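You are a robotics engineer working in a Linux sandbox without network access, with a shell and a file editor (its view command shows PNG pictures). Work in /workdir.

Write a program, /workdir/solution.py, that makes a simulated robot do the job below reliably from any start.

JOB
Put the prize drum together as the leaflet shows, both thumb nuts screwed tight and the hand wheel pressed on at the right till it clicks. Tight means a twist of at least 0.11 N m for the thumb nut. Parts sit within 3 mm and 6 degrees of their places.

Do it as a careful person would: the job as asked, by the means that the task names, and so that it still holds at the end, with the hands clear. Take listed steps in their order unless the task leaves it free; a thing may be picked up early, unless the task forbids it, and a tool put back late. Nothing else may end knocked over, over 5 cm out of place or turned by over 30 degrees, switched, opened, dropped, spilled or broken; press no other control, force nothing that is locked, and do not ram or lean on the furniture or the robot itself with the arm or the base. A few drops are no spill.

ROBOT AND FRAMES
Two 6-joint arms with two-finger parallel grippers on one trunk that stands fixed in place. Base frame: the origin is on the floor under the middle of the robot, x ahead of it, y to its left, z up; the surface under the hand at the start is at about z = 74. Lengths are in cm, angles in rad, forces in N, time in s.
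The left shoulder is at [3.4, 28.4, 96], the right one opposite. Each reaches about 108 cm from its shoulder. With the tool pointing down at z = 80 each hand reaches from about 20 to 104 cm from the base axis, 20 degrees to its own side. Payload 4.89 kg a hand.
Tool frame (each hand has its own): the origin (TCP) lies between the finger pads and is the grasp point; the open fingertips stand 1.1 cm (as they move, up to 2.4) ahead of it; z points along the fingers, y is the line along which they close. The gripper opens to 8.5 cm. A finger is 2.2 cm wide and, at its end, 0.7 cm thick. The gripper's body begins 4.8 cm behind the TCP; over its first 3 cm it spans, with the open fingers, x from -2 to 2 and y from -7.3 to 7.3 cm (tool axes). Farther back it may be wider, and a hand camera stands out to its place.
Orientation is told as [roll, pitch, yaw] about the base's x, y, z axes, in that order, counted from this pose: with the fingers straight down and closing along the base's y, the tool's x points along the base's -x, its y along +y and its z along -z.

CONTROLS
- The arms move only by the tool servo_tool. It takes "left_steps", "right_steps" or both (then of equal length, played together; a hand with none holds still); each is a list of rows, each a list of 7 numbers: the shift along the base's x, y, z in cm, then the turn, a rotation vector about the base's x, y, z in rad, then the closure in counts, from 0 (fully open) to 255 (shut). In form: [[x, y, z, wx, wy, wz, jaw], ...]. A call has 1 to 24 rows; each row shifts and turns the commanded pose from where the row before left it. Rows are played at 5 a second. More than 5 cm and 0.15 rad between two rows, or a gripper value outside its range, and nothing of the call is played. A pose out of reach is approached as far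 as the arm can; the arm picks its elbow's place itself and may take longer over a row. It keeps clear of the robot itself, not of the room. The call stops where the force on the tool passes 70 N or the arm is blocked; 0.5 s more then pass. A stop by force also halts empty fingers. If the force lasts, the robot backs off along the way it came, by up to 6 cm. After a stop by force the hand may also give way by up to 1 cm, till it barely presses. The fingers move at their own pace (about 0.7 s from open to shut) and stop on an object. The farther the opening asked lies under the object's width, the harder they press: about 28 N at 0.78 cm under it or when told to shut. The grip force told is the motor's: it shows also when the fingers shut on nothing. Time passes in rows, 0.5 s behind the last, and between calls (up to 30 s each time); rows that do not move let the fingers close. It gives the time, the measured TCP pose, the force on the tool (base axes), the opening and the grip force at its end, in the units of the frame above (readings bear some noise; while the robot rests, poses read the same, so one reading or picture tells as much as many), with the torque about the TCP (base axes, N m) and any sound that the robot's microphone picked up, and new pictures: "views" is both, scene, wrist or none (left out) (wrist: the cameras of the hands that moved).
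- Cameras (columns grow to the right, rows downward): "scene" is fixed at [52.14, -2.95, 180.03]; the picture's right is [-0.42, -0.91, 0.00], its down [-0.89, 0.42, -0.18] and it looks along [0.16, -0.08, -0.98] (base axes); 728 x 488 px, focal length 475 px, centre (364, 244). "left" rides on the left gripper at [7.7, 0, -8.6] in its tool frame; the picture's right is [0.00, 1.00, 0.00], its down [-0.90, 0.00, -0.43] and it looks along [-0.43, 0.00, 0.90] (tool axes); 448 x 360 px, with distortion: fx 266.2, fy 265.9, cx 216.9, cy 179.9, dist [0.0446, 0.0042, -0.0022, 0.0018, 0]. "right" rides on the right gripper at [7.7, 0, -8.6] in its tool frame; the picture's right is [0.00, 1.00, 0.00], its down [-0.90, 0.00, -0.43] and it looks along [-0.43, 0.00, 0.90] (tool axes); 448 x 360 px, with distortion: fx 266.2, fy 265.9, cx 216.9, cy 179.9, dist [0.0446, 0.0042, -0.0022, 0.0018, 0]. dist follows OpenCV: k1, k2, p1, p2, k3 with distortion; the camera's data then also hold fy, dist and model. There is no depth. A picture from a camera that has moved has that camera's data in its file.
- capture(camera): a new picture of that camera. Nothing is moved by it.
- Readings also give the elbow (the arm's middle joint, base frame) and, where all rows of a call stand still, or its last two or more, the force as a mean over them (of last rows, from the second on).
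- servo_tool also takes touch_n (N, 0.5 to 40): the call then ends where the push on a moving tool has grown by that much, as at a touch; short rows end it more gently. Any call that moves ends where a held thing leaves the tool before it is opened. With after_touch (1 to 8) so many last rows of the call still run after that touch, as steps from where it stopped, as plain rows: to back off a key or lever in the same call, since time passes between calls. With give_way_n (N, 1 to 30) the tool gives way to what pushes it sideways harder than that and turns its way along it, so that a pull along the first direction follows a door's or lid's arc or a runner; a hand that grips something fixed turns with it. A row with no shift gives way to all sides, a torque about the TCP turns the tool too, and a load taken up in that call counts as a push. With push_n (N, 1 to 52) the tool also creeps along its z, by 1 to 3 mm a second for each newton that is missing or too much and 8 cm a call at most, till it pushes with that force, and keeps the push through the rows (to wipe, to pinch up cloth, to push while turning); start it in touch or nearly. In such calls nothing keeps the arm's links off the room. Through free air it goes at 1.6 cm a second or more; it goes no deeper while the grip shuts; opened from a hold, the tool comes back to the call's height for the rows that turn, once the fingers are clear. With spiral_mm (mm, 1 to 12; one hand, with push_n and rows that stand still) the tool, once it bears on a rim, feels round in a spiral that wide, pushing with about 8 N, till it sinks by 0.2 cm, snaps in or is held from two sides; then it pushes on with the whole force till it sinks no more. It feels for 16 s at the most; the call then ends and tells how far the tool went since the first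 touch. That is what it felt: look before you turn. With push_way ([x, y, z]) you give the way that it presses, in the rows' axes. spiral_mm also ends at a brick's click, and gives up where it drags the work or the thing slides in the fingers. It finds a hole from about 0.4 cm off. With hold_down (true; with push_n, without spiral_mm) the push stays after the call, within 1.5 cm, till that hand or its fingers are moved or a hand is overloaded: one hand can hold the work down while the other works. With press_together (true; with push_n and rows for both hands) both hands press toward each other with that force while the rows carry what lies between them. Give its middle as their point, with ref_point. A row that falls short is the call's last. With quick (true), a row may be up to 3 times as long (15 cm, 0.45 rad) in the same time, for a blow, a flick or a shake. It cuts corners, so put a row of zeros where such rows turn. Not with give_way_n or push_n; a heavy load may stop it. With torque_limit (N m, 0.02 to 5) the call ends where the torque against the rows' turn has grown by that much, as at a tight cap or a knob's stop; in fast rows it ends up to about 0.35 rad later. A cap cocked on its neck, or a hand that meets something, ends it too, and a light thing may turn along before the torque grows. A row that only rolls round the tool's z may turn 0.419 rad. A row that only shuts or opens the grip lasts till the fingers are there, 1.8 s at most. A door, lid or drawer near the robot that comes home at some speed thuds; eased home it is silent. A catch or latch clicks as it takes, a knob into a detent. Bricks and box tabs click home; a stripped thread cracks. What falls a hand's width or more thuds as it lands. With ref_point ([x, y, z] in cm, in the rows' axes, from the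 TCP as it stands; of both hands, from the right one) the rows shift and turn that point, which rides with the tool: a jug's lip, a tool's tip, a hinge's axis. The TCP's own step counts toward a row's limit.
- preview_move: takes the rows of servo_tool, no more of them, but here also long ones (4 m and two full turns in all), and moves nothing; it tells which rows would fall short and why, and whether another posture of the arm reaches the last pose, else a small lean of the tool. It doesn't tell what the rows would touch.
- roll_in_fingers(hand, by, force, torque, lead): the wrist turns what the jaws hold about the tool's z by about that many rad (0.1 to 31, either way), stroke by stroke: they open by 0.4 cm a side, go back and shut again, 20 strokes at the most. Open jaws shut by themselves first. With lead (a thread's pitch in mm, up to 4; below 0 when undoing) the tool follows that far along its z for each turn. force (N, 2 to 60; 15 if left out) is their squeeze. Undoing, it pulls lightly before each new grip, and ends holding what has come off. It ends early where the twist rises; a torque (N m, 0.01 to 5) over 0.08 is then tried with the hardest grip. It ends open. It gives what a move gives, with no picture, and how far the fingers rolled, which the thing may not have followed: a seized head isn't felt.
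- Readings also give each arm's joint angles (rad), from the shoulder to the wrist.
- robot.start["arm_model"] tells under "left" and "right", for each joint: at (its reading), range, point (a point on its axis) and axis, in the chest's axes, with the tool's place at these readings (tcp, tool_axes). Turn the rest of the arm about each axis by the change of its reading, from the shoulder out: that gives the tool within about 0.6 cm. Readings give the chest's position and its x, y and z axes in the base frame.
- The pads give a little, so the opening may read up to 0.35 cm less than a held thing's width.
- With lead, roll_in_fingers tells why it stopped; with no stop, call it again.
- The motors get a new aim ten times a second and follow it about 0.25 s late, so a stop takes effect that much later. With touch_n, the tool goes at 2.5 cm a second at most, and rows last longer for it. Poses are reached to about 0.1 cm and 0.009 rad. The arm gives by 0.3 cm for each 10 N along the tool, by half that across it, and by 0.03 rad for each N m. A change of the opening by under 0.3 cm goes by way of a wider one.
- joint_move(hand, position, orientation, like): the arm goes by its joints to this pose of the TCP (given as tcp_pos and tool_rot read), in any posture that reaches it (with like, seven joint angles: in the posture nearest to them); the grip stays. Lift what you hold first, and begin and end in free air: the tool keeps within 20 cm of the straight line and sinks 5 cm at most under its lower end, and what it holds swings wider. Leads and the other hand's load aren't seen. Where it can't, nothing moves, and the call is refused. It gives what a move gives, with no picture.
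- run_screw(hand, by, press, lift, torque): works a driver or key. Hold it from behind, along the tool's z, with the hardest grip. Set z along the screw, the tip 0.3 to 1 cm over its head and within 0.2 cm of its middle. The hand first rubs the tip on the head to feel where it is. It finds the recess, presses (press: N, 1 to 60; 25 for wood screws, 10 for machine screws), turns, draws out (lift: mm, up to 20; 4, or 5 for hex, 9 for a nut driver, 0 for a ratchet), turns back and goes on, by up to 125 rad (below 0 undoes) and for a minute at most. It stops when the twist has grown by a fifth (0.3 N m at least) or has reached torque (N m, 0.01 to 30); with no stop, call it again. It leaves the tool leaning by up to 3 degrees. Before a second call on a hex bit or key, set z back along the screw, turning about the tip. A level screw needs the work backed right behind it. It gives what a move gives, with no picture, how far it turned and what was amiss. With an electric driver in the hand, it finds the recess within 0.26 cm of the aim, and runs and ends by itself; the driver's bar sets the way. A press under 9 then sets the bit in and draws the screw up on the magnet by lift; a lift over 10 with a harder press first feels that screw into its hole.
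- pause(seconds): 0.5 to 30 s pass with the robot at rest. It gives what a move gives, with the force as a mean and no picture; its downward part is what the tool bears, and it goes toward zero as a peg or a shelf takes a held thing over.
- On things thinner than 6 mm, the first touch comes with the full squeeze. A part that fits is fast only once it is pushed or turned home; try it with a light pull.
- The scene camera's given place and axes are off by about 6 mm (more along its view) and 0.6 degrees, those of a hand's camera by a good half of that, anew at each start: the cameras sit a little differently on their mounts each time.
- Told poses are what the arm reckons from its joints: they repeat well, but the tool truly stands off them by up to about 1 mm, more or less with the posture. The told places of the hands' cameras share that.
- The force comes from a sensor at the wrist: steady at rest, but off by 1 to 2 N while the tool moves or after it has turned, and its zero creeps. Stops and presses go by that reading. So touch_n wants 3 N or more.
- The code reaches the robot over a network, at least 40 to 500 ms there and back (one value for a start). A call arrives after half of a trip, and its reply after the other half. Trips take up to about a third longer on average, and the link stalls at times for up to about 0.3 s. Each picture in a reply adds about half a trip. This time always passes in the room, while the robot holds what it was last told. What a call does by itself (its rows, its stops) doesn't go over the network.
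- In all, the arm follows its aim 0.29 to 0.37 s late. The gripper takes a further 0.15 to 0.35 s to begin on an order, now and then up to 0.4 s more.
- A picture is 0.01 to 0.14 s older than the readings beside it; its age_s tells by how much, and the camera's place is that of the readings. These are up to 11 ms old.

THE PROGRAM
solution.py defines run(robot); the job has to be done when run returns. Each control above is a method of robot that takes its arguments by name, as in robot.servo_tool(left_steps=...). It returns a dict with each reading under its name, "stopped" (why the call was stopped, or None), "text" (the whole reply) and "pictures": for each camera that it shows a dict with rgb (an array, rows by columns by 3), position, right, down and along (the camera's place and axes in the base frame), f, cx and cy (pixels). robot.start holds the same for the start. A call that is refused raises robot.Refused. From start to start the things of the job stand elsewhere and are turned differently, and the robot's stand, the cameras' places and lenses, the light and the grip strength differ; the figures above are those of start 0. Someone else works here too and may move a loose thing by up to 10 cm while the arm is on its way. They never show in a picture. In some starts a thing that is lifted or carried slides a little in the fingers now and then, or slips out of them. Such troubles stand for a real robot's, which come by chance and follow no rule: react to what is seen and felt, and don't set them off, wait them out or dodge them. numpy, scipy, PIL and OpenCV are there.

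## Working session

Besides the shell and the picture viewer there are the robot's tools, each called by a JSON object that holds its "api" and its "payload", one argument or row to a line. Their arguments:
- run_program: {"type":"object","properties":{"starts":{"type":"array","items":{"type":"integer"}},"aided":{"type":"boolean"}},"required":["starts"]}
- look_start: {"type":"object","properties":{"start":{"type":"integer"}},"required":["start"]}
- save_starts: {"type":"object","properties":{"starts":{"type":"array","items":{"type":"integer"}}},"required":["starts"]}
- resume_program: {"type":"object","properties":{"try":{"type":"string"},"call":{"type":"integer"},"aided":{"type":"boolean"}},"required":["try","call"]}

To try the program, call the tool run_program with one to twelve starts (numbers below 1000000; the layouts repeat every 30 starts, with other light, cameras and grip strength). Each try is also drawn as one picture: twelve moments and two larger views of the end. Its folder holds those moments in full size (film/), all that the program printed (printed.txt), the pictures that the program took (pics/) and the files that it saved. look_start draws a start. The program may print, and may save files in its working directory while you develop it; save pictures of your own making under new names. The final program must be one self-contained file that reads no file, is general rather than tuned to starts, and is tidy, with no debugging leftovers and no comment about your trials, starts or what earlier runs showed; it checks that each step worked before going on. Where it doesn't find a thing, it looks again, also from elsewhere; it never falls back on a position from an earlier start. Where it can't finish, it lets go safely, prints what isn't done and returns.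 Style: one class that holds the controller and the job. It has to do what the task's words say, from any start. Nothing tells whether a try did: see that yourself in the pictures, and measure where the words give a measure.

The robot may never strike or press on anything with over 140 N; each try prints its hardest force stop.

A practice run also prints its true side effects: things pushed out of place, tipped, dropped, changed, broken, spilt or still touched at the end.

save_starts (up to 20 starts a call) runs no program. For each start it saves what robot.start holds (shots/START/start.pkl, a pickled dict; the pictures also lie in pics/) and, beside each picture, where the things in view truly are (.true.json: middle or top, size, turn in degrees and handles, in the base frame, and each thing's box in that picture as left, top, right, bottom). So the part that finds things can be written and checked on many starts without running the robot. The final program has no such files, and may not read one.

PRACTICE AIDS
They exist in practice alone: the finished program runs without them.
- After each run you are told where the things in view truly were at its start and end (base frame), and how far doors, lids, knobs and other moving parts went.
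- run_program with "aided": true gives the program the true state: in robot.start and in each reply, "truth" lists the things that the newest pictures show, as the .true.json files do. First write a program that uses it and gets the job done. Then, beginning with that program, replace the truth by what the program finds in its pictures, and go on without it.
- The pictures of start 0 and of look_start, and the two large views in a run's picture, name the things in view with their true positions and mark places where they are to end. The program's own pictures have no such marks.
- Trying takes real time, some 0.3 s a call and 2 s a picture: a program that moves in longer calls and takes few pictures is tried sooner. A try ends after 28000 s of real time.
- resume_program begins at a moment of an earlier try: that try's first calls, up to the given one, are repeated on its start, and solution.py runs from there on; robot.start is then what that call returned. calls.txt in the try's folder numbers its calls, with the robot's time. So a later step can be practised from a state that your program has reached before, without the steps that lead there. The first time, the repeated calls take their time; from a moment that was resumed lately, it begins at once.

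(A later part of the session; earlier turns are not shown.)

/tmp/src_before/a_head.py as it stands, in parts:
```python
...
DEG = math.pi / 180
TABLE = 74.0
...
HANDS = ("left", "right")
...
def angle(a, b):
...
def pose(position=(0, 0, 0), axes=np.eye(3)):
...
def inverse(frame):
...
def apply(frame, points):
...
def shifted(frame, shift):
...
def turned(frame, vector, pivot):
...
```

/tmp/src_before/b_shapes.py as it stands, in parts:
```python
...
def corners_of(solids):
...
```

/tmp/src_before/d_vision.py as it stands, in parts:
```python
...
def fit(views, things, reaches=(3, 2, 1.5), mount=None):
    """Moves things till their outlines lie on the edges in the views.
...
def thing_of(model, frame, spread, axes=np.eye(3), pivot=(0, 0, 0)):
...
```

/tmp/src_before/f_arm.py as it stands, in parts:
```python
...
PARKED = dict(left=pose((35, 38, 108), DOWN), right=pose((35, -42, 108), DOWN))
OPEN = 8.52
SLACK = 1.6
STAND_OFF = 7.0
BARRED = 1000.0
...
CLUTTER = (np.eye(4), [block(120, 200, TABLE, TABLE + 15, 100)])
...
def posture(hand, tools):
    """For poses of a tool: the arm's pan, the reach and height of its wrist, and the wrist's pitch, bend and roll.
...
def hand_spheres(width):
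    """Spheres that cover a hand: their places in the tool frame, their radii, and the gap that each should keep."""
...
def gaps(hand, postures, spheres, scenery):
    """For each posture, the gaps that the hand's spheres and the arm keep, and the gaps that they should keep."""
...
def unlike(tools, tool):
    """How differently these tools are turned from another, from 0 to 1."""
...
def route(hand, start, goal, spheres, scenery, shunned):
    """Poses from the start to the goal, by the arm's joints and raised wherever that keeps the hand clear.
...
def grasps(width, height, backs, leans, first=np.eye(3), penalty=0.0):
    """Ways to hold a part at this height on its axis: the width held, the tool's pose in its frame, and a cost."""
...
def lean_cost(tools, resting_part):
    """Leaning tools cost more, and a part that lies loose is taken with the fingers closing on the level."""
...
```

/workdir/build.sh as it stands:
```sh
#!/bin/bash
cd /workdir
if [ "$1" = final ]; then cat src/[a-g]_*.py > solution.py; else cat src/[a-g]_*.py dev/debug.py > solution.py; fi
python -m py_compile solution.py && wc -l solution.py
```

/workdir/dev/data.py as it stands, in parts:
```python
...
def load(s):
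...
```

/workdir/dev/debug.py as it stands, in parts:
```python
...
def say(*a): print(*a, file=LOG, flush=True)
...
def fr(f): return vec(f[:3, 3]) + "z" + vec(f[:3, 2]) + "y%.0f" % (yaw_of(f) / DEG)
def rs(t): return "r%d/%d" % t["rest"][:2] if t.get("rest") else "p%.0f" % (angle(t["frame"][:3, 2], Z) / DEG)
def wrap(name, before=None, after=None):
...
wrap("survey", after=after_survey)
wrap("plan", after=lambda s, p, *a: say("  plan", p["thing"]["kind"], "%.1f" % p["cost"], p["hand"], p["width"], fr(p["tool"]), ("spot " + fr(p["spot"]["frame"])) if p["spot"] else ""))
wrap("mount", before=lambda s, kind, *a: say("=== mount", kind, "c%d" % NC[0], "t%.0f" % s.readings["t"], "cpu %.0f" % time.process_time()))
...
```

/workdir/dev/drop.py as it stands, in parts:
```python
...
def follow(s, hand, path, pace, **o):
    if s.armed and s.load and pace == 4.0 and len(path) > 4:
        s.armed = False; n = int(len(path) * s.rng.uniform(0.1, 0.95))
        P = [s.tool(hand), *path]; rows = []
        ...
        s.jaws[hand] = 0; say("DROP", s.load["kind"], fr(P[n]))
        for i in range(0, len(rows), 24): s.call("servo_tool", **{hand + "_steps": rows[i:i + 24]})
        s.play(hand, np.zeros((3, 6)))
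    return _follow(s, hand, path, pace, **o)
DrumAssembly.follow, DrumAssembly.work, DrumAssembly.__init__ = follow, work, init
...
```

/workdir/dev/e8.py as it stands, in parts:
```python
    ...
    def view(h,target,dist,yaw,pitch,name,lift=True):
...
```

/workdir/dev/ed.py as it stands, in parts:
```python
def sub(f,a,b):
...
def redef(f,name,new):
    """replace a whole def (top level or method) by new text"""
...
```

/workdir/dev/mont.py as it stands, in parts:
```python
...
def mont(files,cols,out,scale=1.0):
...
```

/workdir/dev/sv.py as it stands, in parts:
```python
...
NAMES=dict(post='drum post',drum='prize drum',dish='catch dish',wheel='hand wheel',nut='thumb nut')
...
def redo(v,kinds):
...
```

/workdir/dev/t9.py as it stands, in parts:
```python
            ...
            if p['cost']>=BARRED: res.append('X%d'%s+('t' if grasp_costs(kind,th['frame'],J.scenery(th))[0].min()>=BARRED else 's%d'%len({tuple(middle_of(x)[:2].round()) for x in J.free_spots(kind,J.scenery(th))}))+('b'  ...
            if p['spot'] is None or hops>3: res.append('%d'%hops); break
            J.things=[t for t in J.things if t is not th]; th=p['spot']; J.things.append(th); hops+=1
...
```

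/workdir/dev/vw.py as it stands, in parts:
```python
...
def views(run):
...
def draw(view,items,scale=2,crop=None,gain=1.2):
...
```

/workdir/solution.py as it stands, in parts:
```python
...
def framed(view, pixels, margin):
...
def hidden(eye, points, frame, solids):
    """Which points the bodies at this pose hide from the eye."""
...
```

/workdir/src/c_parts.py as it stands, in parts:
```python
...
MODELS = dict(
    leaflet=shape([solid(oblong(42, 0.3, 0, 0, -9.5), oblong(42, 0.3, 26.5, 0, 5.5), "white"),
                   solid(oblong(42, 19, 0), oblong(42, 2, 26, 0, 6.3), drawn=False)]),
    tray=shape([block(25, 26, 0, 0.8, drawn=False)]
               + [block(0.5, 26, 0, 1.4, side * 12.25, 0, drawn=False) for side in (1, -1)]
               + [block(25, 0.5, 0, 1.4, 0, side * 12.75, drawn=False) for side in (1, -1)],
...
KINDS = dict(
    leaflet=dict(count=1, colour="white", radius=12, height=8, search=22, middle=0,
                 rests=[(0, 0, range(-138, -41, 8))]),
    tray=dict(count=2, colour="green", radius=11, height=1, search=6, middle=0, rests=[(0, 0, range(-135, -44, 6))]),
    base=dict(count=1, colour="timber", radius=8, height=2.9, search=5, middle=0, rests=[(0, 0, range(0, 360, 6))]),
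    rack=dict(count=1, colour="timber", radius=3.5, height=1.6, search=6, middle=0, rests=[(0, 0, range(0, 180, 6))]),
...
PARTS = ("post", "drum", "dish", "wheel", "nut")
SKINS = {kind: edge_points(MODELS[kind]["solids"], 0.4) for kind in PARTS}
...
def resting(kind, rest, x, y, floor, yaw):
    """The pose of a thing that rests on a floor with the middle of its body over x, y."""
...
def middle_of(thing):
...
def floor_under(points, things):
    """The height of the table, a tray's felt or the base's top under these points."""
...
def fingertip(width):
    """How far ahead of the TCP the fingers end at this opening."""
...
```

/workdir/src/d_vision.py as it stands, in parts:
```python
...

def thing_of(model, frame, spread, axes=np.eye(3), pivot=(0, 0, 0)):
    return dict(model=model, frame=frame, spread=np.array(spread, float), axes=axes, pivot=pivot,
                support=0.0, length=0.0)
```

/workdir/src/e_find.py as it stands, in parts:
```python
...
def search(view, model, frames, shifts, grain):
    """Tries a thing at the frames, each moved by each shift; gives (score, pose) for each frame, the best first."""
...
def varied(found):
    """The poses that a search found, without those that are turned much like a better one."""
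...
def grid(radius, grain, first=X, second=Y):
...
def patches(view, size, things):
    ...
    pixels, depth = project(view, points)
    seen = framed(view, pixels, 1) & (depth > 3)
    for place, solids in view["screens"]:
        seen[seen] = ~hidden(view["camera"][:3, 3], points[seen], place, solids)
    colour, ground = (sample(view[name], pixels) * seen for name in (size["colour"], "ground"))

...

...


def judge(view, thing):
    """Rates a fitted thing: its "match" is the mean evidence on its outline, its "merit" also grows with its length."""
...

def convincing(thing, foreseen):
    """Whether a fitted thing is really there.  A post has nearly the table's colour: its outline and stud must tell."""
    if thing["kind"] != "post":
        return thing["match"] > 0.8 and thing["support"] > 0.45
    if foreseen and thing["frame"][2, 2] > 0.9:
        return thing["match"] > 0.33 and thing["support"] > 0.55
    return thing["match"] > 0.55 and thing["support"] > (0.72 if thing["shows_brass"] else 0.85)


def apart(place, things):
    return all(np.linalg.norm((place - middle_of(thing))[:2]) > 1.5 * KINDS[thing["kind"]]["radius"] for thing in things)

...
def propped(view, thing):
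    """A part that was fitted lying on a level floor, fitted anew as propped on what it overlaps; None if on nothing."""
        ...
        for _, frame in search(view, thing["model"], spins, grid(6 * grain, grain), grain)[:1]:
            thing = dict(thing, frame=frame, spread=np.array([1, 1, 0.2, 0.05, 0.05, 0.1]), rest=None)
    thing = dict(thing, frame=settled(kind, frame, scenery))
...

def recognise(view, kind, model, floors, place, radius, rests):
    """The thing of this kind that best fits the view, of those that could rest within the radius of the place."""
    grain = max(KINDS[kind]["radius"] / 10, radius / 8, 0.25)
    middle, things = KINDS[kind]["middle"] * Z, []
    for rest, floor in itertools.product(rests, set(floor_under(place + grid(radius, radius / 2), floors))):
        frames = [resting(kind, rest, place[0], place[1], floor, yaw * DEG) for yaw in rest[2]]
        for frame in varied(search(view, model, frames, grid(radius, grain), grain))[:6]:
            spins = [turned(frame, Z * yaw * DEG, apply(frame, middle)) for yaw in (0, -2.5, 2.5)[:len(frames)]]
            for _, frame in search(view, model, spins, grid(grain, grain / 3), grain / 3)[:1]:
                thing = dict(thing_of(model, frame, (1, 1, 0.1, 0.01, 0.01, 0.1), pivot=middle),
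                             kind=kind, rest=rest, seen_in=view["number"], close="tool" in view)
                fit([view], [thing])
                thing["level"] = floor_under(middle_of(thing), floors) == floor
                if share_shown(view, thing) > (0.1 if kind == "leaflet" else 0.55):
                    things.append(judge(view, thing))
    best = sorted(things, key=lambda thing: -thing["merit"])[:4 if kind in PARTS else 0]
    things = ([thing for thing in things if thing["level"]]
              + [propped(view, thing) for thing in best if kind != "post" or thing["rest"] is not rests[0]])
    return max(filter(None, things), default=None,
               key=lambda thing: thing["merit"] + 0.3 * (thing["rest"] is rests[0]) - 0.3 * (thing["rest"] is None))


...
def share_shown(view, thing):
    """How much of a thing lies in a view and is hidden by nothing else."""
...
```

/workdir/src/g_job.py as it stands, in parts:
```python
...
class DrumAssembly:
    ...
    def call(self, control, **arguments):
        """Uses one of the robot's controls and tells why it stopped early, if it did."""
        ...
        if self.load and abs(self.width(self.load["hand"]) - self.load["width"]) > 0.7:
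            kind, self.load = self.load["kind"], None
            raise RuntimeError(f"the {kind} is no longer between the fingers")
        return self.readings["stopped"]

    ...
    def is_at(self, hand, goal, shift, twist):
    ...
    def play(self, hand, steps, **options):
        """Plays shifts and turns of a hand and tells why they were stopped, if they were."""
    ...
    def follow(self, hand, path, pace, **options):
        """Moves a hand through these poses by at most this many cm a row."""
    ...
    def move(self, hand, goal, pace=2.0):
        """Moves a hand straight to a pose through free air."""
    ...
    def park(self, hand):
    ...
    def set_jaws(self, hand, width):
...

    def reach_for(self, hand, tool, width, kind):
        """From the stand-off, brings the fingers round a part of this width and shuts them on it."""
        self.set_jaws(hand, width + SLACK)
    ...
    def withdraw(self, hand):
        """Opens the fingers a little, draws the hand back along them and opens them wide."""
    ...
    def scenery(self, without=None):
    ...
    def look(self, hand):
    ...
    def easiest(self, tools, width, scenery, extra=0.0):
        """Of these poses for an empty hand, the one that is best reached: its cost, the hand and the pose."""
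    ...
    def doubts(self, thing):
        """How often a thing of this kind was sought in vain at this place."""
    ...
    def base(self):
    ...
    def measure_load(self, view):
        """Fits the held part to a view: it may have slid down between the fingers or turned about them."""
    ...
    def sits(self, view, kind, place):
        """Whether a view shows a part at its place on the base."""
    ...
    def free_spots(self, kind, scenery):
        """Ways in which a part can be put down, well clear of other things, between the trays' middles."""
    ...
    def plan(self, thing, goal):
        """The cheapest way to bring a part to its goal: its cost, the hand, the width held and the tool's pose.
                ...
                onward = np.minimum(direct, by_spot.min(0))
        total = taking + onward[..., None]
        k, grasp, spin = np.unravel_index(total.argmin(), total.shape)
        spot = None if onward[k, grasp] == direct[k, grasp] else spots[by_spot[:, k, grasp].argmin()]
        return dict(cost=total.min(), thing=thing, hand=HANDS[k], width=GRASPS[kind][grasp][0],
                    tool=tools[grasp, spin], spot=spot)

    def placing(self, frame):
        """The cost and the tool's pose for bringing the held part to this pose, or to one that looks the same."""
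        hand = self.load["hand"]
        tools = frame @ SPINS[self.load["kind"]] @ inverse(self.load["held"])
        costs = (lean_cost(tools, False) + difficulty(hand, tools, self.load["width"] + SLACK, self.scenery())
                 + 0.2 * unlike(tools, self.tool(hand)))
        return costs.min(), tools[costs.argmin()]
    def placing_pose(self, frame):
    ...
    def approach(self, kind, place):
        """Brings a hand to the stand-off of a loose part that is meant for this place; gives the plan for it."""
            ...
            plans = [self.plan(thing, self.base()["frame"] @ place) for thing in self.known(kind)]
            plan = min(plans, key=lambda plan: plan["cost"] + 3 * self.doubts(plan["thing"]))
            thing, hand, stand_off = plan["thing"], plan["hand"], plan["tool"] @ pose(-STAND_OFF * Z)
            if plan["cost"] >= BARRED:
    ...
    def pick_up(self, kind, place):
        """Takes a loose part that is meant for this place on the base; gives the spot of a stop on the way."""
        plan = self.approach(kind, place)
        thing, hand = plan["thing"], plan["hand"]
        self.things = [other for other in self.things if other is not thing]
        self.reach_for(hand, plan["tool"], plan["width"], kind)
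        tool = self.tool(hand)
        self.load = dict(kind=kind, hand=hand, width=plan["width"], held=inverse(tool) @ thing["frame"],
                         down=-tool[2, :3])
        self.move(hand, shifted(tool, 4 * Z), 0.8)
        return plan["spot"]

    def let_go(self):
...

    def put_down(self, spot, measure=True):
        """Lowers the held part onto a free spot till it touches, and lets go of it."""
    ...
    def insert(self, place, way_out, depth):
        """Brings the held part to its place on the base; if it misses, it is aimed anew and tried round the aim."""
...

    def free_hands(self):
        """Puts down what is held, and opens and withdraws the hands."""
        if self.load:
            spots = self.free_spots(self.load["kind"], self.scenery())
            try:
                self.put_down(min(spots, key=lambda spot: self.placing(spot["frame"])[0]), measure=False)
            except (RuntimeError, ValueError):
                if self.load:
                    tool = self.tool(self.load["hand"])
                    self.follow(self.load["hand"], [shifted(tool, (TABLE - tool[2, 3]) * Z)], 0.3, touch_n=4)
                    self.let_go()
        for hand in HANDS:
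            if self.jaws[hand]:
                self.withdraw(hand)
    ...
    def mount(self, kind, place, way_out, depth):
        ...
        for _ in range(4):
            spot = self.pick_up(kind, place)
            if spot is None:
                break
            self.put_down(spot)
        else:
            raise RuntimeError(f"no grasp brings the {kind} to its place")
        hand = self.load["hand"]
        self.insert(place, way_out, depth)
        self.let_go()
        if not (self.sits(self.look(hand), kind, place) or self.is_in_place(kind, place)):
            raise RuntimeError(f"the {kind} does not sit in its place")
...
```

View /workdir/v/m2.png

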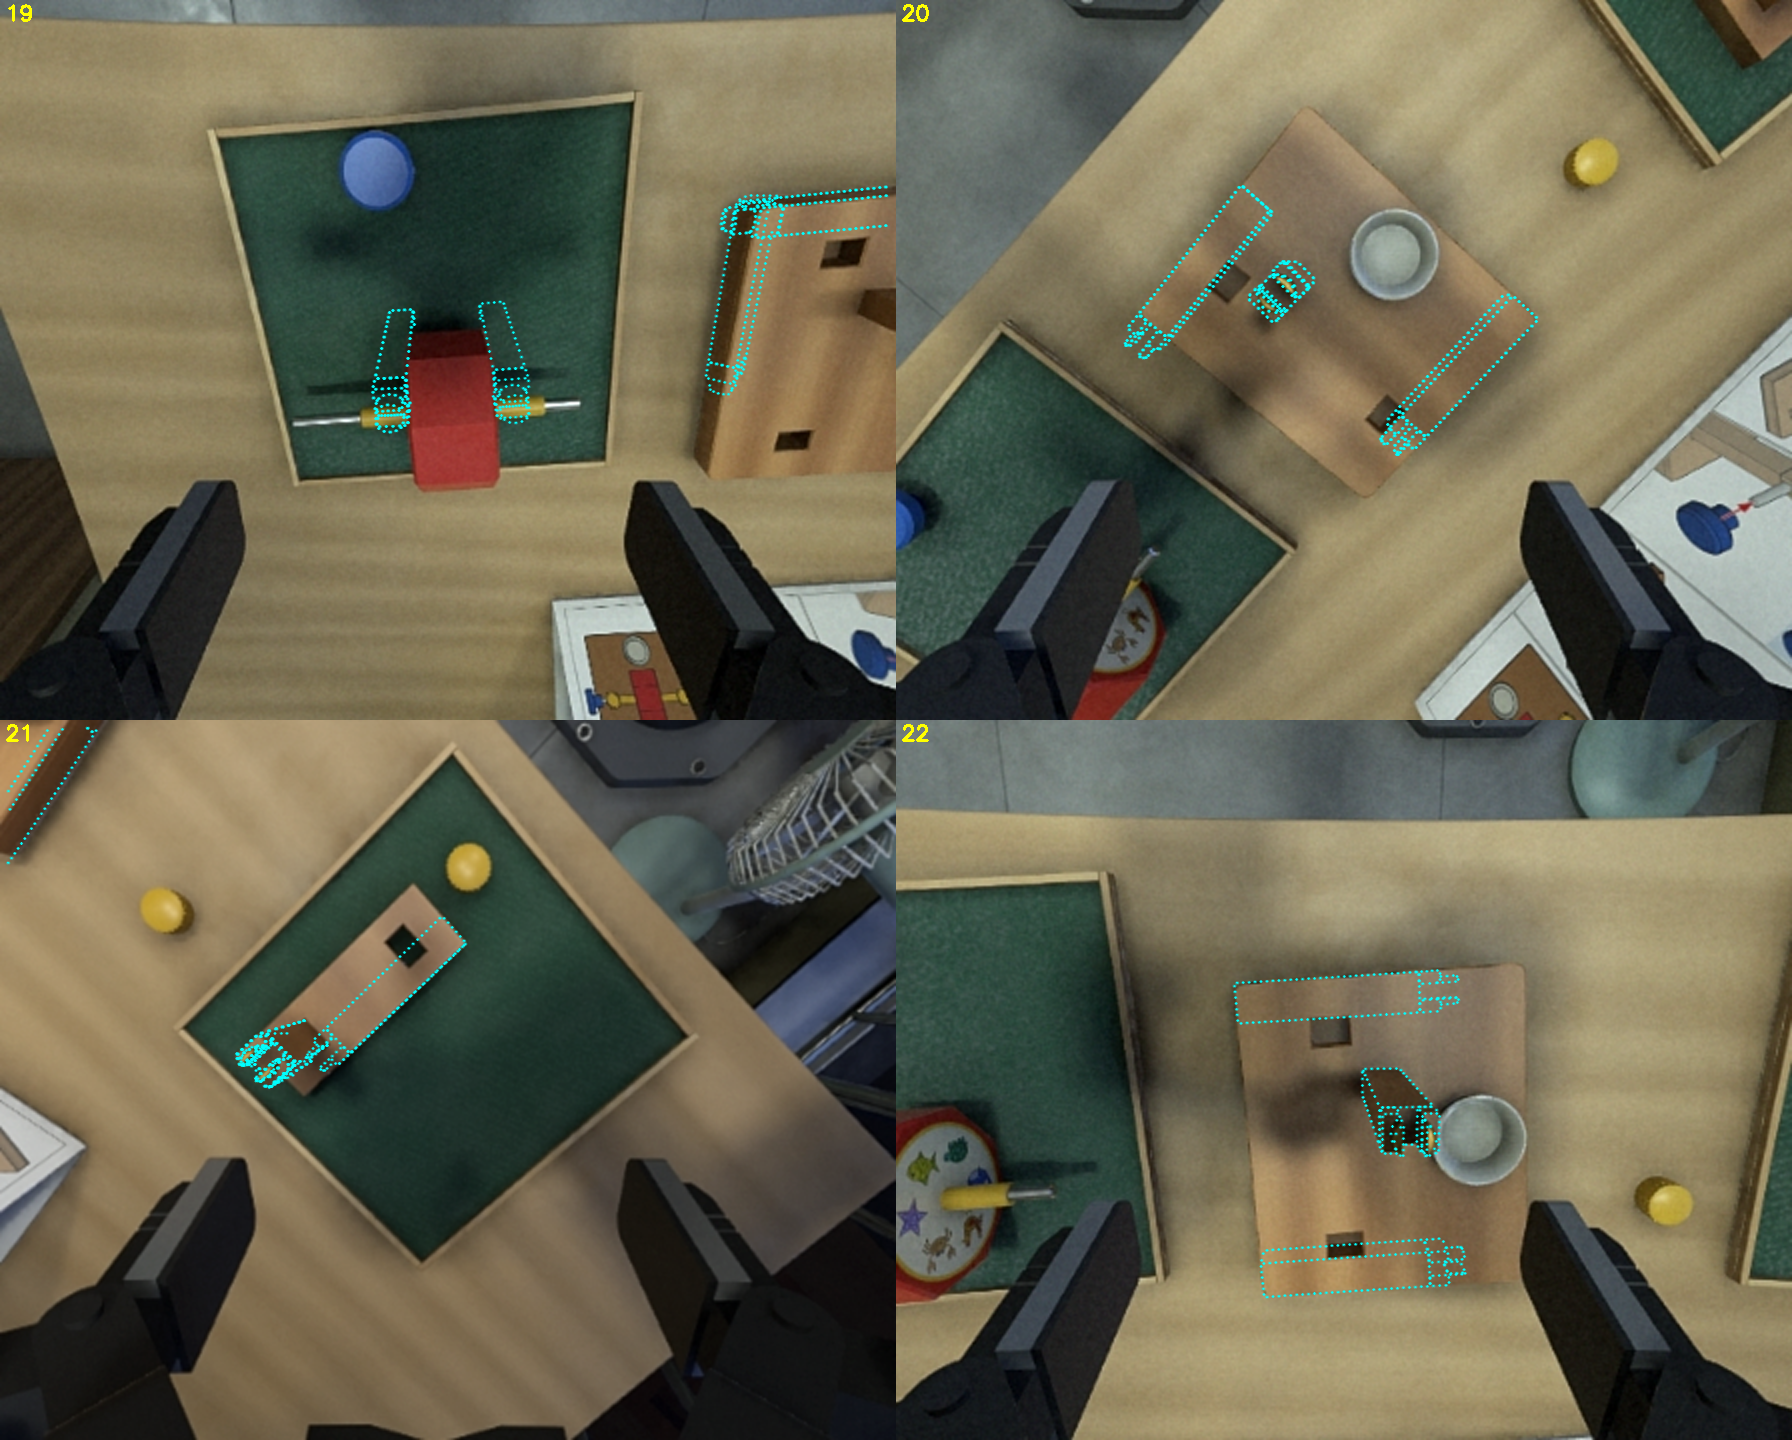

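```bash
cd /workdir && python - <<'E'
import sys; sys.path.insert(0,'dev')
from ed import *
redef('src/e_find.py','recognise','''
def recognise(view, kind, model, floors, place, radius, rests):
    """The thing of this kind that best fits the view, of those that could rest within the radius of the place."""
    grain = max(KINDS[kind]["radius"] / 10, radius / 8, 0.25)
    middle, usual, things = KINDS[kind]["middle"] * Z, KINDS[kind]["rests"], []
    for rest, floor in itertools.product(rests, set(floor_under(place + grid(radius, radius / 2), floors))):
        frames = [resting(kind, rest, place[0], place[1], floor, yaw * DEG) for yaw in rest[2]]
        for frame in varied(search(view, model, frames, grid(radius, grain), grain))[:6]:
            spins = [turned(frame, Z * yaw * DEG, apply(frame, middle)) for yaw in (0, -2.5, 2.5)[:len(frames)]]
            for _, frame in search(view, model, spins, grid(grain, grain / 3), grain / 3)[:1]:
                thing = dict(thing_of(model, frame, ON_A_FLOOR if rest in usual else ASLANT, pivot=middle),
                             kind=kind, rest=rest, seen_in=view["number"], close="tool" in view)
                fit([view], [thing])
                thing["level"] = floor_under(middle_of(thing), floors) == floor
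                things += [judge(view, thing)] if is_shown(view, thing) else []
    best = sorted(things, key=lambda thing: -thing["merit"])[:4 if kind in PARTS else 0]
    best = [propped(view, thing) for thing in best if kind != "post" or thing["rest"] in usual[1:]]
    things = [thing for thing in things if thing["level"]] + [thing for thing in best if thing and is_shown(view, thing)]
    return max(things, default=None,
               key=lambda thing: thing["merit"] + 0.3 * (thing["rest"] is usual[0]) - 0.3 * (thing["rest"] is None))
''')
sub('src/e_find.py','''spread=np.array([1, 1, 0.2, 0.05, 0.05, 0.1]), rest=None)''','''spread=ASLANT, rest=None)''')
sub('src/e_find.py','''def thing_of(model''','''def thing_of(model''') if 0 else None
open('src/e_find.py','a').write('''

def is_shown(view, thing):
    return share_shown(view, thing) > (0.1 if thing["kind"] == "leaflet" else 0.55)
''')
redef('src/e_find.py','convincing','''
def convincing(thing, foreseen):
    """Whether a fitted thing is really there.  A post has nearly the table's colour: its outline and stud must tell."""
    match, support = thing["match"], thing["support"]
    if thing["kind"] != "post":
        return match > 0.8 and support > 0.45
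    standing = thing["frame"][2, 2] > 0.9
    if standing and foreseen:
        return match > 0.33 and support > 0.55
    return match > 0.55 and support > (0.85 if not thing["shows_brass"] else 0.63 if standing else 0.72)
''')
E
head -18 src/e_find.py; tail -18 src/e_find.py
```

```text
def ramp(value, low, high):
    return np.clip((value - low) / (high - low), 0, 1)


def chroma(rgb):
    logs = np.log(cv2.GaussianBlur(rgb, (0, 0), 0.8) + 6)
    return logs[..., 0] - logs[..., 1], logs[..., 1] - logs[..., 2]


def wood_cast(rgb):
    """The colour in which a camera shows the table's wood."""
    u, v = chroma(rgb)
    wood = (u > 0.03) & (u < 0.45) & (v > 0.15) & (v < 0.75) & (rgb.mean(2) > 50)
    return (np.median(u[wood]), np.median(v[wood])) if wood.sum() > 2000 else (0.15, 0.29)


                         turn_between(frame[:3, :3], trial["frame"][:3, :3])]) @ thing["axes"]
        judge(view, trial)["merit"] -= 0.1 * np.abs(step.ravel() / thing["spread"]).sum()
    return max(fits, key=lambda trial: trial["merit"] * trial["weight"])


def share_shown(view, thing):
    """How much of a thing lies in a view and is hidden by nothing else."""
    points = apply(thing["frame"], np.vstack([share * body["corners"] + (1 - share) * body["middle"]
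                                              for body in thing["model"]["solids"] for share in (0.4, 0.9)]))
    pixels, depth = project(view, points)
    seen = framed(view, pixels, 3) & (depth > 3)
    for place, solids in view["screens"]:
        seen[seen] = ~hidden(view["camera"][:3, 3], points[seen], place, solids)
    return seen.mean()


def is_shown(view, thing):
    return share_shown(view, thing) > (0.1 if thing["kind"] == "leaflet" else 0.55)
```

```bash
cd /workdir && python - <<'E'
s=open('src/e_find.py').read()
s='''

# ---------------------------------------------------------------------------- finding things

# How far a fit may shift and turn a thing that rests on a level floor, and one that leans on something.
ON_A_FLOOR = (1, 1, 0.1, 0.01, 0.01, 0.1)
ASLANT = (1, 1, 0.2, 0.05, 0.05, 0.1)
'''+s
open('src/e_find.py','w').write(s)
E
(python dev/sv.py 026_start133 18,20,21,23,29,34 post > /tmp/a.txt & python dev/sv.py 026_start138 18,19,20,21,22 post; wait; cat /tmp/a.txt)
```

```text
18 scene 13s post [78.8  7.1 80.8] r0/0 m0.72 s0.84 err [-0.69 -0.57  0.04] tilt 0
19 right 15s 
20 right 11s post [ 71.8 -23.6  82.8] r0/0 m0.61 s0.68 err [-0.   -0.08 -0.06] tilt 0
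21 left 9s post [79.4  7.7 80.8] r0/0 m0.75 s0.78 err [-0.13  0.03  0.04] tilt 0
22 right 0s 
18 scene 12s post [64.   9.2 80.8] r0/0 m0.36 s0.60 err [-0.72 -1.4   0.04] tilt 0
20 right 13s post [72.6  9.5 80.7] r0/20 m0.96 s0.85 err [ 0.45  0.11 -0.92] tilt 17
21 left 13s post [72.4  9.  80.8] r0/14 m0.81 s0.78 err [ 0.22 -0.4  -0.82] tilt 17; post [64.8 10.6 80.8] r0/0 m0.73 s0.75 err [ 0.08 -0.02  0.04] tilt 0
23 left 15s post [64.8 10.5 80.8] r0/0 m0.97 s0.88 err [ 0.09 -0.05 -0.  ] tilt 0; post [72.5  8.7 80.9] r0/20 m0.80 s0.71 err [ 0.37 -0.68 -0.72] tilt 17
29 left 13s post [73.1  9.1 80.8] r0/20 m0.73 s0.81 err [ 0.97 -0.26 -0.91] tilt 16
34 left 16s post [72.1  9.1 80.9] r0/14 m0.99 s0.83 err [ 0.   -0.32 -0.72] tilt 16
```

```bash
cd /workdir && python - <<'E'
import sys; sys.path.insert(0,'dev')
from ed import *
G='src/g_job.py'
sub(G,'''            kind, self.load = self.load["kind"], None
            raise RuntimeError(f"the {kind} is no longer between the fingers")
''','''            kind, width = self.load["kind"], self.width(self.load["hand"])
            self.load = dict(self.load, width=width) if width > 0.5 else None
            raise RuntimeError(f"the {kind} has slipped in the fingers")
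''')
redef(G,'travel','''
    def bulk(self, hand):
        """Spheres that cover a hand and what it holds."""
        spheres = hand_spheres(self.width(hand))
        if not self.load:
            return spheres
        corners = corners_of(MODELS[self.load["kind"]]["solids"])
        corners = apply(self.load["held"], corners[::1 + len(corners) // 60])
        return np.vstack([spheres, np.hstack([corners, np.tile([0, 1], (len(corners), 1))])])

    def travel(self, hand, goal):
        """Moves a hand to a pose over whatever lies between, with the other hand parked."""
        for other in HANDS:
            if other != hand and goal is not PARKED[hand]:
                self.park(other)
        if not self.is_at(hand, goal, 1.5, 0.15):
            shunned = [] if self.load or self.is_at(hand, goal, 6.0, math.pi) else [CLUTTER]
            if self.follow(hand, route(hand, self.tool(hand), goal, self.bulk(hand), self.scenery(), shunned), 4.0):
                raise RuntimeError(f"the {hand} hand was stopped on its way")
        self.move(hand, goal)
''')
redef(G,'reach_for','''
    def reach_for(self, hand, tool, width, kind, rough=False):
        """From the stand-off, brings the fingers round a part of this width, or of less, and shuts them on it."""
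        self.set_jaws(hand, width + SLACK)
        self.move(hand, tool @ pose(-STAND_OFF * Z))
        if self.follow(hand, [tool], 0.4, touch_n=5):
            raise RuntimeError(f"the fingers met something on their way to the {kind}")
        self.move(hand, tool)
        self.set_jaws(hand, 0)
        if self.width(hand) < 1.2 if rough else abs(self.width(hand) - width) > 0.55:
            raise RuntimeError(f"the fingers missed the {kind}")
''')
sub(G,'''        total = taking + onward[..., None]
        k, grasp''','''        total = taking + onward[..., None]
        if total.min() >= BARRED:
            return self.rough_plan(thing)
        k, grasp''')
sub(G,'''                    tool=tools[grasp, spin], spot=spot)
''','''                    tool=tools[grasp, spin], spot=spot, rough=False)

    def rough_plan(self, thing):
        """A way to take a part anyhow, with the fingers closing on the level, only to lay it somewhere better."""
        heights = np.arange(1.5, 10, 1.5) if thing["kind"] == "post" else [KINDS[thing["kind"]]["middle"]]
        tools = np.array([pose(apply(thing["frame"], height * Z)) @ spin @ hold for height in heights
                          for spin in spins(24) for _, hold, _ in grasps(0, 0, (1.5, 2.0), range(-75, 76, 15))])
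        extra = 20 + lean_cost(tools, True) + sum(1 - unlike(tools, tool) for tool in self.failed_grasps)
        options = [(*self.easiest(tools, width + SLACK, self.scenery(), extra + 0.3 * width), width)
                   for width in (1.3, 2.2, 3.0, 3.8, 4.6, 5.6, 6.8)]
        cost, hand, tool, width = min(options, key=lambda option: option[0])
        return dict(cost=cost, thing=thing, hand=hand, width=width, tool=tool, spot=None, rough=True)

    def urgency(self, plan):
        """Of two like parts, one that lies in the way on the base goes first, and one that is in doubt goes last."""
        thing = plan["thing"]
        on_base = floor_under(apply(thing["frame"], SKINS[thing["kind"]]), [self.base()]).max() > TABLE
        return (-3 * self.doubts(thing) or 30 * on_base) - plan["cost"]
''')
sub(G,'''            plan = min(plans, key=lambda plan: plan["cost"] + 3 * self.doubts(plan["thing"]))
''','''            plan = max(plans, key=self.urgency)
''')
redef(G,'pick_up','''
    def pick_up(self, plan):
        """Takes a loose part and lifts it, or draws it out backward if something is above it."""
        thing, hand = plan["thing"], plan["hand"]
        self.things = [other for other in self.things if other is not thing]
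        self.reach_for(hand, plan["tool"], plan["width"], thing["kind"], plan["rough"])
        tool = self.tool(hand)
        self.load = dict(kind=thing["kind"], hand=hand, width=self.width(hand), held=inverse(tool) @ thing["frame"],
                         down=-tool[2, :3])
        ways = np.array([[shifted(tool, rise * Z) for rise in (2, 3, 4)],
                         [shifted(tool, 0.6 * Z) @ pose(-back * Z) for back in (0, STAND_OFF / 2, STAND_OFF)]])
        up, back = (gaps(hand, posture(hand, way), self.bulk(hand), self.scenery())[0].min() for way in ways)
        for stage in ways[0, 2:] if up > min(back, 0.2) else ways[1, ::2]:
            self.move(hand, stage, 0.8)
''')
redef(G,'put_down','''
    def lower(self):
        """Lowers the held part till it touches, and lets go of it."""
        tool = self.tool(self.load["hand"])
        self.follow(self.load["hand"], [shifted(tool, (TABLE - tool[2, 3]) * Z)], 0.12, touch_n=3)
        self.let_go()

    def put_down(self, spot):
        hand = self.load["hand"]
        self.travel(hand, shifted(self.placing_pose(spot["frame"]), 3 * Z))
        self.measure_load(self.look(hand))
        self.move(hand, shifted(self.placing_pose(spot["frame"]), 2.5 * Z))
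        self.lower()
        self.things.append(dict(spot, match=1.0, support=1.0, close=True, seen_in=None))

    def lay_aside(self):
        """Puts the held part on a free spot where it lies low and far from the table's near edge, if there is one."""
        spots = self.free_spots(self.load["kind"], self.scenery())
        if not spots:
            raise RuntimeError(f"there is no free spot for the {self.load['kind']}")
        self.put_down(min(spots, key=lambda spot: self.placing(spot["frame"])[0] + middle_of(spot) @ (-0.1, 0, 0.5)))
''')
redef(G,'free_hands','''
    def free_hands(self):
        """Puts down what is held, and opens and withdraws the hands."""
        for way in (self.lay_aside, self.lay_aside, self.lower):
            try:
                if self.load:
                    way()
            except RuntimeError as trouble:
                print(f"Setback in putting a part down: {trouble}.")
        for hand in HANDS:
            if self.jaws[hand]:
                self.withdraw(hand)
''')
sub(G,'''            spot = self.pick_up(kind, place)
            if spot is None:
                break
            self.put_down(spot)
''','''            plan = self.approach(kind, place)
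            self.pick_up(plan)
            if plan["rough"]:
                self.lay_aside()
            elif plan["spot"]:
                self.put_down(plan["spot"])
            else:
                break
''')
sub(G,'''        hand = self.load["hand"]
        self.insert(place, way_out, depth)
        self.let_go()
        if not (self.sits(self.look(hand), kind, place)''','''        self.insert(place, way_out, depth)
        self.let_go()
        if not (self.sits(self.look(plan["hand"]), kind, place)''')
E
sed -i "s|            if p\['spot'\] is None or hops>3|            if p['rough']: res.append('R%.0f/%.1f'%(p['cost']-20,p['width'])); break\n            if p['spot'] is None or hops>3|" dev/t8.py dev/t9.py
(timeout 570 python dev/t9.py 16 nut,wheel > /tmp/a.txt &  timeout 570 python dev/t9.py 16 post,dish,drum > /tmp/b.txt; wait); cat /tmp/a.txt /tmp/b.txt
```

```text
nut (0, 0) 0 0 0 0 0 0 0 0 0 0 0 0 0 0 0 0 0s
nut (90, 0) R1/2.2 R1/2.2 0 R2/4.6 R2/3.0 0 1 R2/2.2 0 R5/2.2 R1/1.3 0 R2/1.3 R1/2.2 X9tb R2/2.2 3s
nut (180, 0) R4/6.8 1 1 1 R3/6.8 1 1 1 R3/5.6 1 R4/6.8 R5/6.8 X13tb 1 1 R4/2.2 4s
wheel (0, 0) 0 0 0 0 0 R4/5.6 X29tb 0 0 R6/3.8 0 R5/5.6 0 1 R5/5.6 0 4s
wheel (57, 0) R2/3.8 0 R2/3.8 R2/3.8 0 0 R2/5.6 R3/3.8 0 0 R2/3.8 R2/4.6 R2/3.8 0 0 R4/3.0 4s
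wheel (90, 0) R4/6.8 R3/3.0 0 R1/3.8 R2/3.8 R2/3.8 0 0 0 1 R2/3.8 R2/3.8 R2/3.8 0 0 R2/3.8 4s
wheel (180, 0) R6/6.8 X14tb R7/6.8 1 1 1 1 X0tb R7/6.8 1 1 R4/6.8 X27tb R7/6.8 X9tb 1 5s
dish (0, 0) 0 0 0 0 0 0 0 0 0 0 0 0 0 0 0 0 0s
dish (76, 0) 0 0 0 0 0 0 1 1 R2/3.0 0 0 0 0 0 0 0 1s
dish (180, 0) 1 1 1 R2/4.6 1 1 1 1 1 1 1 1 1 1 1 R2/4.6 6s
post (0, 0) 0 0 0 0 0 0 0 0 0 0 0 0 0 0 0 0 0s
post (90, 0) 0 1 0 0 1 0 0 R3/6.8 R5/6.8 R1/3.0 0 1 R1/1.3 1 1 0 4s
post (0, 90) 0 0 1 1 1 R2/3.8 R2/2.2 R2/3.8 R2/5.6 1 1 1 R2/2.2 0 R1/2.2 1 7s
drum (90, 0) 0 0 0 0 R3/6.8 0 0 0 0 0 0 0 0 0 0 0 0s
drum (49, 0) 0 0 0 0 0 0 0 0 0 0 0 0 0 0 0 0 0s
drum (122, 0) 0 0 0 0 0 X26tb 0 0 0 0 0 0 0 0 0 0 0s
```

```bash
cd /workdir && python - <<'E'
import sys; sys.path.insert(0,'dev')
from ed import *
G='src/g_job.py'
redef(G,'rough_plan','''
    def rough_plan(self, thing):
        """A way to take a part anyhow, only to lay it somewhere better."""
        tools, widths = rough_grasps(thing["kind"], thing["frame"])
        extra = 20 + widths / 2 + lean_cost(tools, True) + sum(1 - unlike(tools, tool) for tool in self.failed_grasps)
        options = [(*self.easiest(tools[widths == width], width + SLACK, self.scenery(), extra[widths == width]), width)
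                   for width in set(widths)]
        cost, hand, tool, width = min(options, key=lambda option: option[0])
        return dict(cost=cost, thing=thing, hand=hand, width=width, tool=tool, spot=None, rough=True)
''')
open('src/f_arm.py','a').write('''

def rough_grasps(kind, frame):
    """Tool poses that take a part at this pose from any side, closing on the level, and the widths that they span."""
    heights = np.arange(1.5, 10, 1.5) if kind == "post" else [KINDS[kind]["middle"]]
    tools = np.array([pose(apply(frame, height * Z)) @ spin @ hold for height in heights
                      for spin in spins(24) for _, hold, _ in grasps(0, 0, (1.5, 2.0), range(-75, 76, 15))])
    skin = (apply(frame, SKINS[kind]) - tools[:, None, :3, 3]) @ tools[:, :3, :3]
    between = (np.abs(skin[..., 0]) < 1.3) & (skin[..., 2] < fingertip(0))
    widths = np.ceil(2 * (np.abs(skin[..., 1]) * between).max(1) / 0.4) * 0.4
    return tools[widths < OPEN - SLACK], widths[widths < OPEN - SLACK]
''')
sub(G,'''        if self.width(hand) < 1.2 if rough else abs(self.width(hand) - width) > 0.55:''','''        if abs(self.width(hand) - width) > (width / 2 if rough else 0.55):''')
sub(G,'''round a part of this width, or of less, and shuts''','''round a part of this width and shuts''')
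E
(timeout 570 python dev/t9.py 16 nut,wheel > /tmp/a.txt &  timeout 570 python dev/t9.py 16 post,dish,drum > /tmp/b.txt; wait); cat /tmp/a.txt /tmp/b.txt
```

```text
nut (0, 0) 0 0 0 0 0 0 0 0 0 0 0 0 0 0 0 0 0s
nut (90, 0) R2/2.0 R2/2.8 0 R3/3.2 R3/3.2 0 1 R2/2.0 0 R6/3.2 R2/2.0 0 R2/2.0 R2/2.4 X9tb R3/2.8 3s
nut (180, 0) X1tb 1 1 1 R5/2.8 1 1 1 X25tb 1 X14tb X24tb X13tb 1 1 R5/2.8 4s
wheel (0, 0) 0 0 0 0 0 R6/4.4 X29tb 0 0 X19tb 0 R7/4.4 0 1 X20tb 0 3s
wheel (57, 0) R3/4.0 0 R3/4.4 R3/4.0 0 0 R3/4.0 R5/4.4 0 0 R3/4.0 R3/4.4 R3/4.0 0 0 R6/4.4 3s
wheel (90, 0) R5/4.8 X12t 0 R2/4.4 R3/4.8 R3/4.4 0 0 0 1 R3/4.4 R3/4.8 R3/4.4 0 0 R3/4.4 3s
wheel (180, 0) X5tb X14tb X25tb 1 1 1 1 X0tb X3tb 1 1 X29tb X27tb X13tb X9tb 1 4s
dish (0, 0) 0 0 0 0 0 0 0 0 0 0 0 0 0 0 0 0 0s
dish (76, 0) 0 0 0 0 0 0 1 1 R2/3.2 0 0 0 0 0 0 0 1s
dish (180, 0) 1 1 1 R3/5.2 1 1 1 1 1 1 1 1 1 1 1 R3/5.2 5s
post (0, 0) 0 0 0 0 0 0 0 0 0 0 0 0 0 0 0 0 0s
post (90, 0) 0 1 0 0 1 0 0 X26t X21t R2/2.8 0 1 R2/2.4 1 1 0 3s
post (0, 90) 0 0 1 1 1 R3/4.4 R2/2.4 R3/4.4 R3/2.4 1 1 1 R3/3.6 0 R2/2.8 1 4sTraceback (most recent call last):
  File "/workdir/dev/t9.py", line 21, in <module>
    p=J.plan(th,base['frame']@place)
  File "<string>", line 1243, in plan
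  File "<string>", line 1255, in rough_plan
ValueError: min() iterable argument is empty
```

```bash
cd /workdir && python - <<'E'
import sys; sys.path.insert(0,'dev')
from ed import *
G='src/g_job.py'
sub('src/f_arm.py','''    widths = np.ceil(2 * (np.abs(skin[..., 1]) * between).max(1) / 0.4) * 0.4
    return tools[widths < OPEN - SLACK], widths[widths < OPEN - SLACK]
''','''    widths = np.ceil(2 * (np.abs(skin[..., 1]) * between).max(1) / 0.4) * 0.4
    return tools, widths.clip(1.6, OPEN - SLACK)
''')
redef(G,'free_hands','''
    def free_hands(self):
        """Puts down what is held, and opens and withdraws the hands."""
        if self.load:
            try:
                self.lay_aside()
            except RuntimeError:
                if self.load:
                    self.lower()
        for hand in HANDS:
            if self.jaws[hand]:
                self.withdraw(hand)
''')
sub('dev/drop.py','''        for i in range(0, len(rows), 24): s.call(''','''        s.load = None
        for i in range(0, len(rows), 24): s.call(''')
sub('dev/drop.py','''        s.play(hand, np.zeros((3, 6)))
''','''        s.play(hand, np.zeros((3, 6))); raise RuntimeError("let go on purpose")
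''')
sub('dev/drop.py','s.rng.uniform(0.1, 0.95)','s.rng.uniform(*WHERE)')
sub('dev/debug.py','''("spot " + fr(p["spot"]["frame"])) if p["spot"] else ""))''','''("spot " + fr(p["spot"]["frame"])) if p["spot"] else "ROUGH" if p["rough"] else ""))
wrap("lay_aside", before=lambda s: say("  lay aside"))''')
E
cat > dev/regr.py <<'E'
# regression of the survey on saved views of normal runs: phantoms, wrong rests
import sys; sys.path.insert(0,'/workdir/dev')
from sv import *
part=int(sys.argv[1]); runs=[r[:-10] for r in sorted(glob.glob('/workdir/runs/0*/views.pkl')) if any(k in r for k in sys.argv[2:])][part::2]
for d in runs:
    V=views(d); out=[]; t0=time.time()
    for n in [n for n,v in V.items() if v['name']=='scene' or v.get('tool') is not None and v['tool'][2,3]>99 and not v['load']][2:7]:
        v=V[n]
        if 'models' not in v or not v['truth']: continue
        v['things']=[dict(t,rest=t.get('rest')) for t in v['things']]
        if v['name']=='scene':
            if len(v['things'])<3: 
                nx=V[n+1]['things']; v['things']=[t for t in nx if t['kind'] not in PARTS]
        for t in redo(v,['post','nut']):
            T=[x for x in v['truth'] if x['name']==NAMES[t['kind']]]
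            x=min(T,key=lambda x:np.linalg.norm(x['centre']-middle_of(t)),default=None)
            e=np.linalg.norm(x['centre']-middle_of(t)) if x else 99; tilt=angle(t['frame'][:3,2],Z)/DEG
            if e>2.2 or abs(tilt-x['tilt'])>5: out.append('v%d %s %s %s %s m%.2f s%.2f e%.1f'%(n,v['name'],t['kind'],middle_of(t).round(1),rs(t),t['match'],t['support'],e))
    print(d[-12:],'%.0fs'%(time.time()-t0),out,flush=True)
E
(timeout 570 python dev/regr.py 0 025_ 022_ > /tmp/a.txt 2>&1 &  timeout 570 python dev/regr.py 1 025_ 022_ > /tmp/b.txt 2>&1; wait); cat /tmp/a.txt /tmp/b.txt
```

```text
022_start105 48s ['v3 scene nut [63.5 15.1 75.3] r90/0 m0.84 s0.59 e1.2']
022_start110 43s []
022_start112 41s []
022_start114 47s []
022_start116 39s []
022_start118 40s []
025_start120 34s []
025_start122 37s []
025_start124 37s []
025_start126 39s []
025_start128 39s []
025_start130 36s ['v3 scene post [66.5 12.8 80. ] r0/0 m0.63 s0.82 e2.4', 'v3 scene post [75.3 12.3 80. ] r0/0 m0.64 s0.80 e2.4', 'v3 scene nut [78.3 24.6 74.9] r0/0 m1.38 s0.97 e2.5', 'v3 scene nut [66.6 24.8 74.9] r0/0 m1.36 s0.93 e2.6', 'v4 scene post [75.  11.9 80.8] r0/0 m0.71 s0.89 e2.6', 'v4 scene post [66.2 12.4 80.8] r0/0 m0.66 s0.86 e2.6', 'v4 scene nut [78.  24.2 75.7] r0/0 m1.38 s0.98 e2.8', 'v4 scene nut [66.3 24.3 75.7] r0/0 m1.36 s0.97 e2.9']
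022_start108 39s []
022_start111 55s ['v4 scene post [102.2 -79.7  80. ] r0/0 m0.74 s0.96 e97.7']
022_start113 39s []
022_start115 47s []
022_start117 40s []
022_start119 40s []
025_start121 41s []
025_start123 47s ['v4 scene post [102.6 -77.1  80. ] r0/0 m0.71 s0.95 e94.4']
025_start125 40s []
025_start127 37s []
025_start129 37s []
025_start131 36s ['v3 scene nut [72.8 21.2 74.9] r0/0 m1.27 s0.81 e3.0', 'v3 scene nut [61.4 21.3 74.9] r0/0 m1.22 s0.83 e2.8', 'v4 scene post [68.4 17.  80.8] r0/0 m0.33 s0.80 e2.5', 'v4 scene post [59.2 17.2 80.8] r0/0 m0.35 s0.77 e2.4', 'v4 scene nut [72.5 21.1 75.7] r0/0 m1.14 s1.00 e2.5', 'v4 scene nut [61.2 21.1 75.7] r0/0 m1.11 s1.00 e2.4']
```

```bash
cd /workdir && cat > /tmp/q.py <<'E'
import sys; sys.path.insert(0,'/workdir/dev')
from sv import *
ims=[]
for r in ('022_start111','025_start123'):
    V=views(r); v=V[4]; v['things']=[dict(t,rest=t.get('rest')) for t in v['things']]
    if len(v['things'])<3: v['things']=[t for t in V[5]['things'] if t['kind'] not in PARTS]
    F=redo(v,['post']); print([(middle_of(t).round(1),t['length'],t['match']) for t in F])
    ims.append(draw(v,[(t['model'],t['frame']) for t in F],1.4))
mont(ims,2,'/workdir/v/m.png',1)
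E
python /tmp/q.py
```

```text
[(array([102.2, -79.7,  80. ]), np.float64(65.36988854691664), np.float64(0.7353195614958897)), (array([73. , 14.3, 80.8]), np.float64(60.55103590124538), np.float64(0.588493194357704))]
[(array([102.6, -77.1,  80. ]), np.float64(67.39636697993323), np.float64(0.7091260970579927)), (array([71.8, 12.6, 80.8]), np.float64(49.001295068258464), np.float64(0.44754664621117163))]
```

View /workdir/v/m.png

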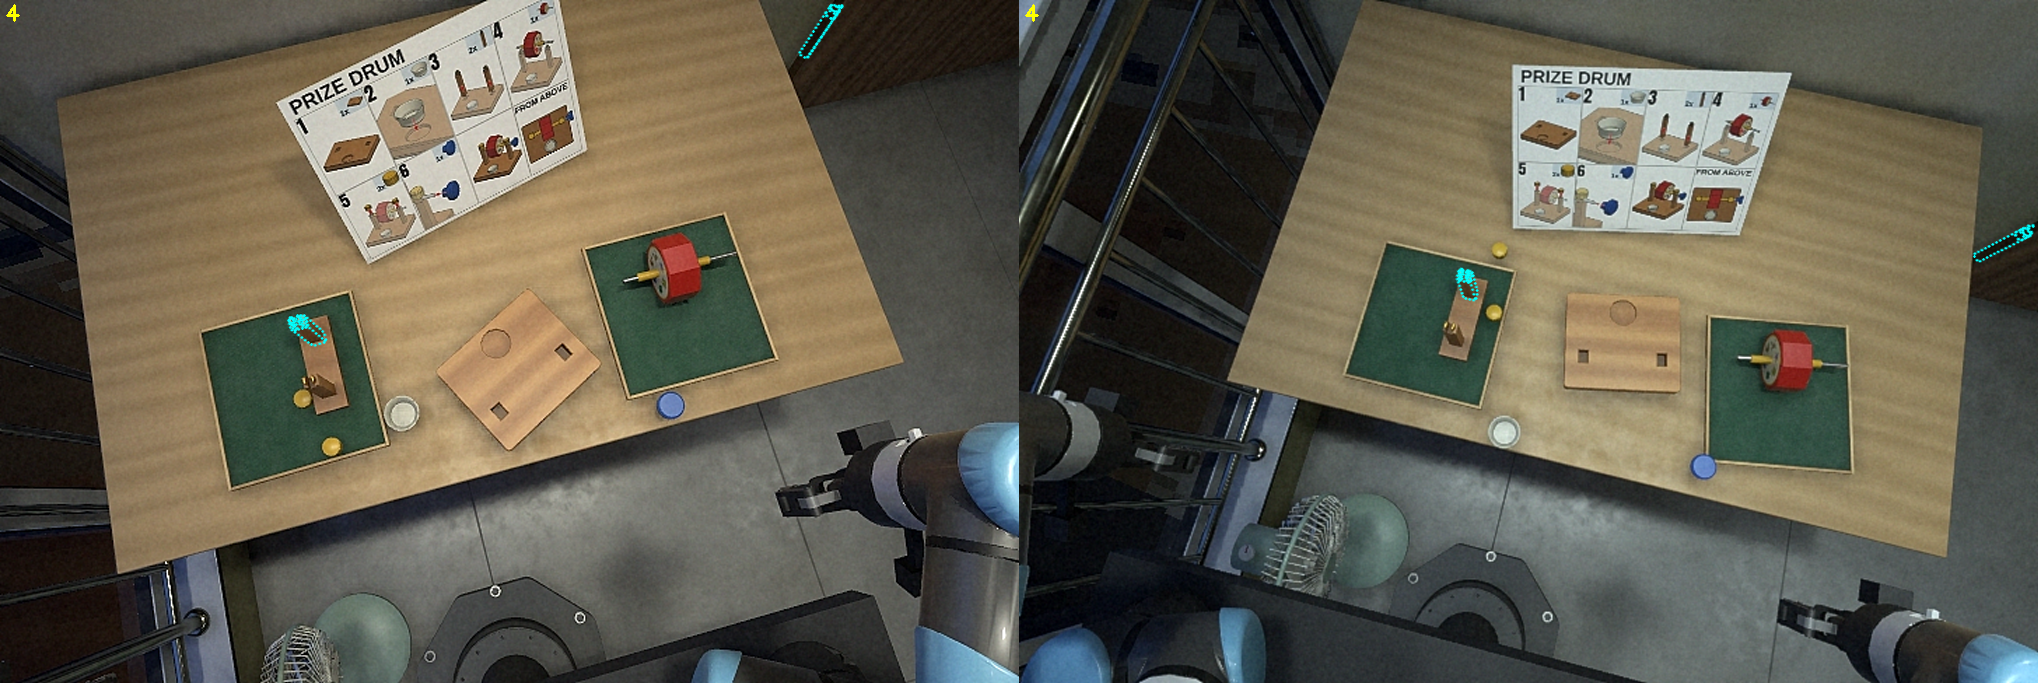

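```bash
cd /workdir && python - <<'E'
import sys; sys.path.insert(0,'dev')
from ed import *
sub('src/e_find.py','''    seen = framed(view, pixels, 1) & (depth > 3)
    for place, solids in view["screens"]:
        seen[seen] = ~hidden(view["camera"][:3, 3], points[seen], place, solids)
    colour, ground''','''    seen = framed(view, pixels, 1) & (depth > 3) & (np.hypot(points[..., 0], points[..., 1]) < 120)
    for place, solids in view["screens"]:
        seen[seen] = ~hidden(view["camera"][:3, 3], points[seen], place, solids)
    colour, ground''')
E
./build.sh; (echo "NDROP = 4; SALT = 1; WHERE = (0.55, 0.95); WEIGHTS = [0.2,1,1,0.4,1.3,1.3,2]"; cat dev/drop.py) >> solution.py; python -m py_compile solution.py
```

```text
1640 solution.py
```

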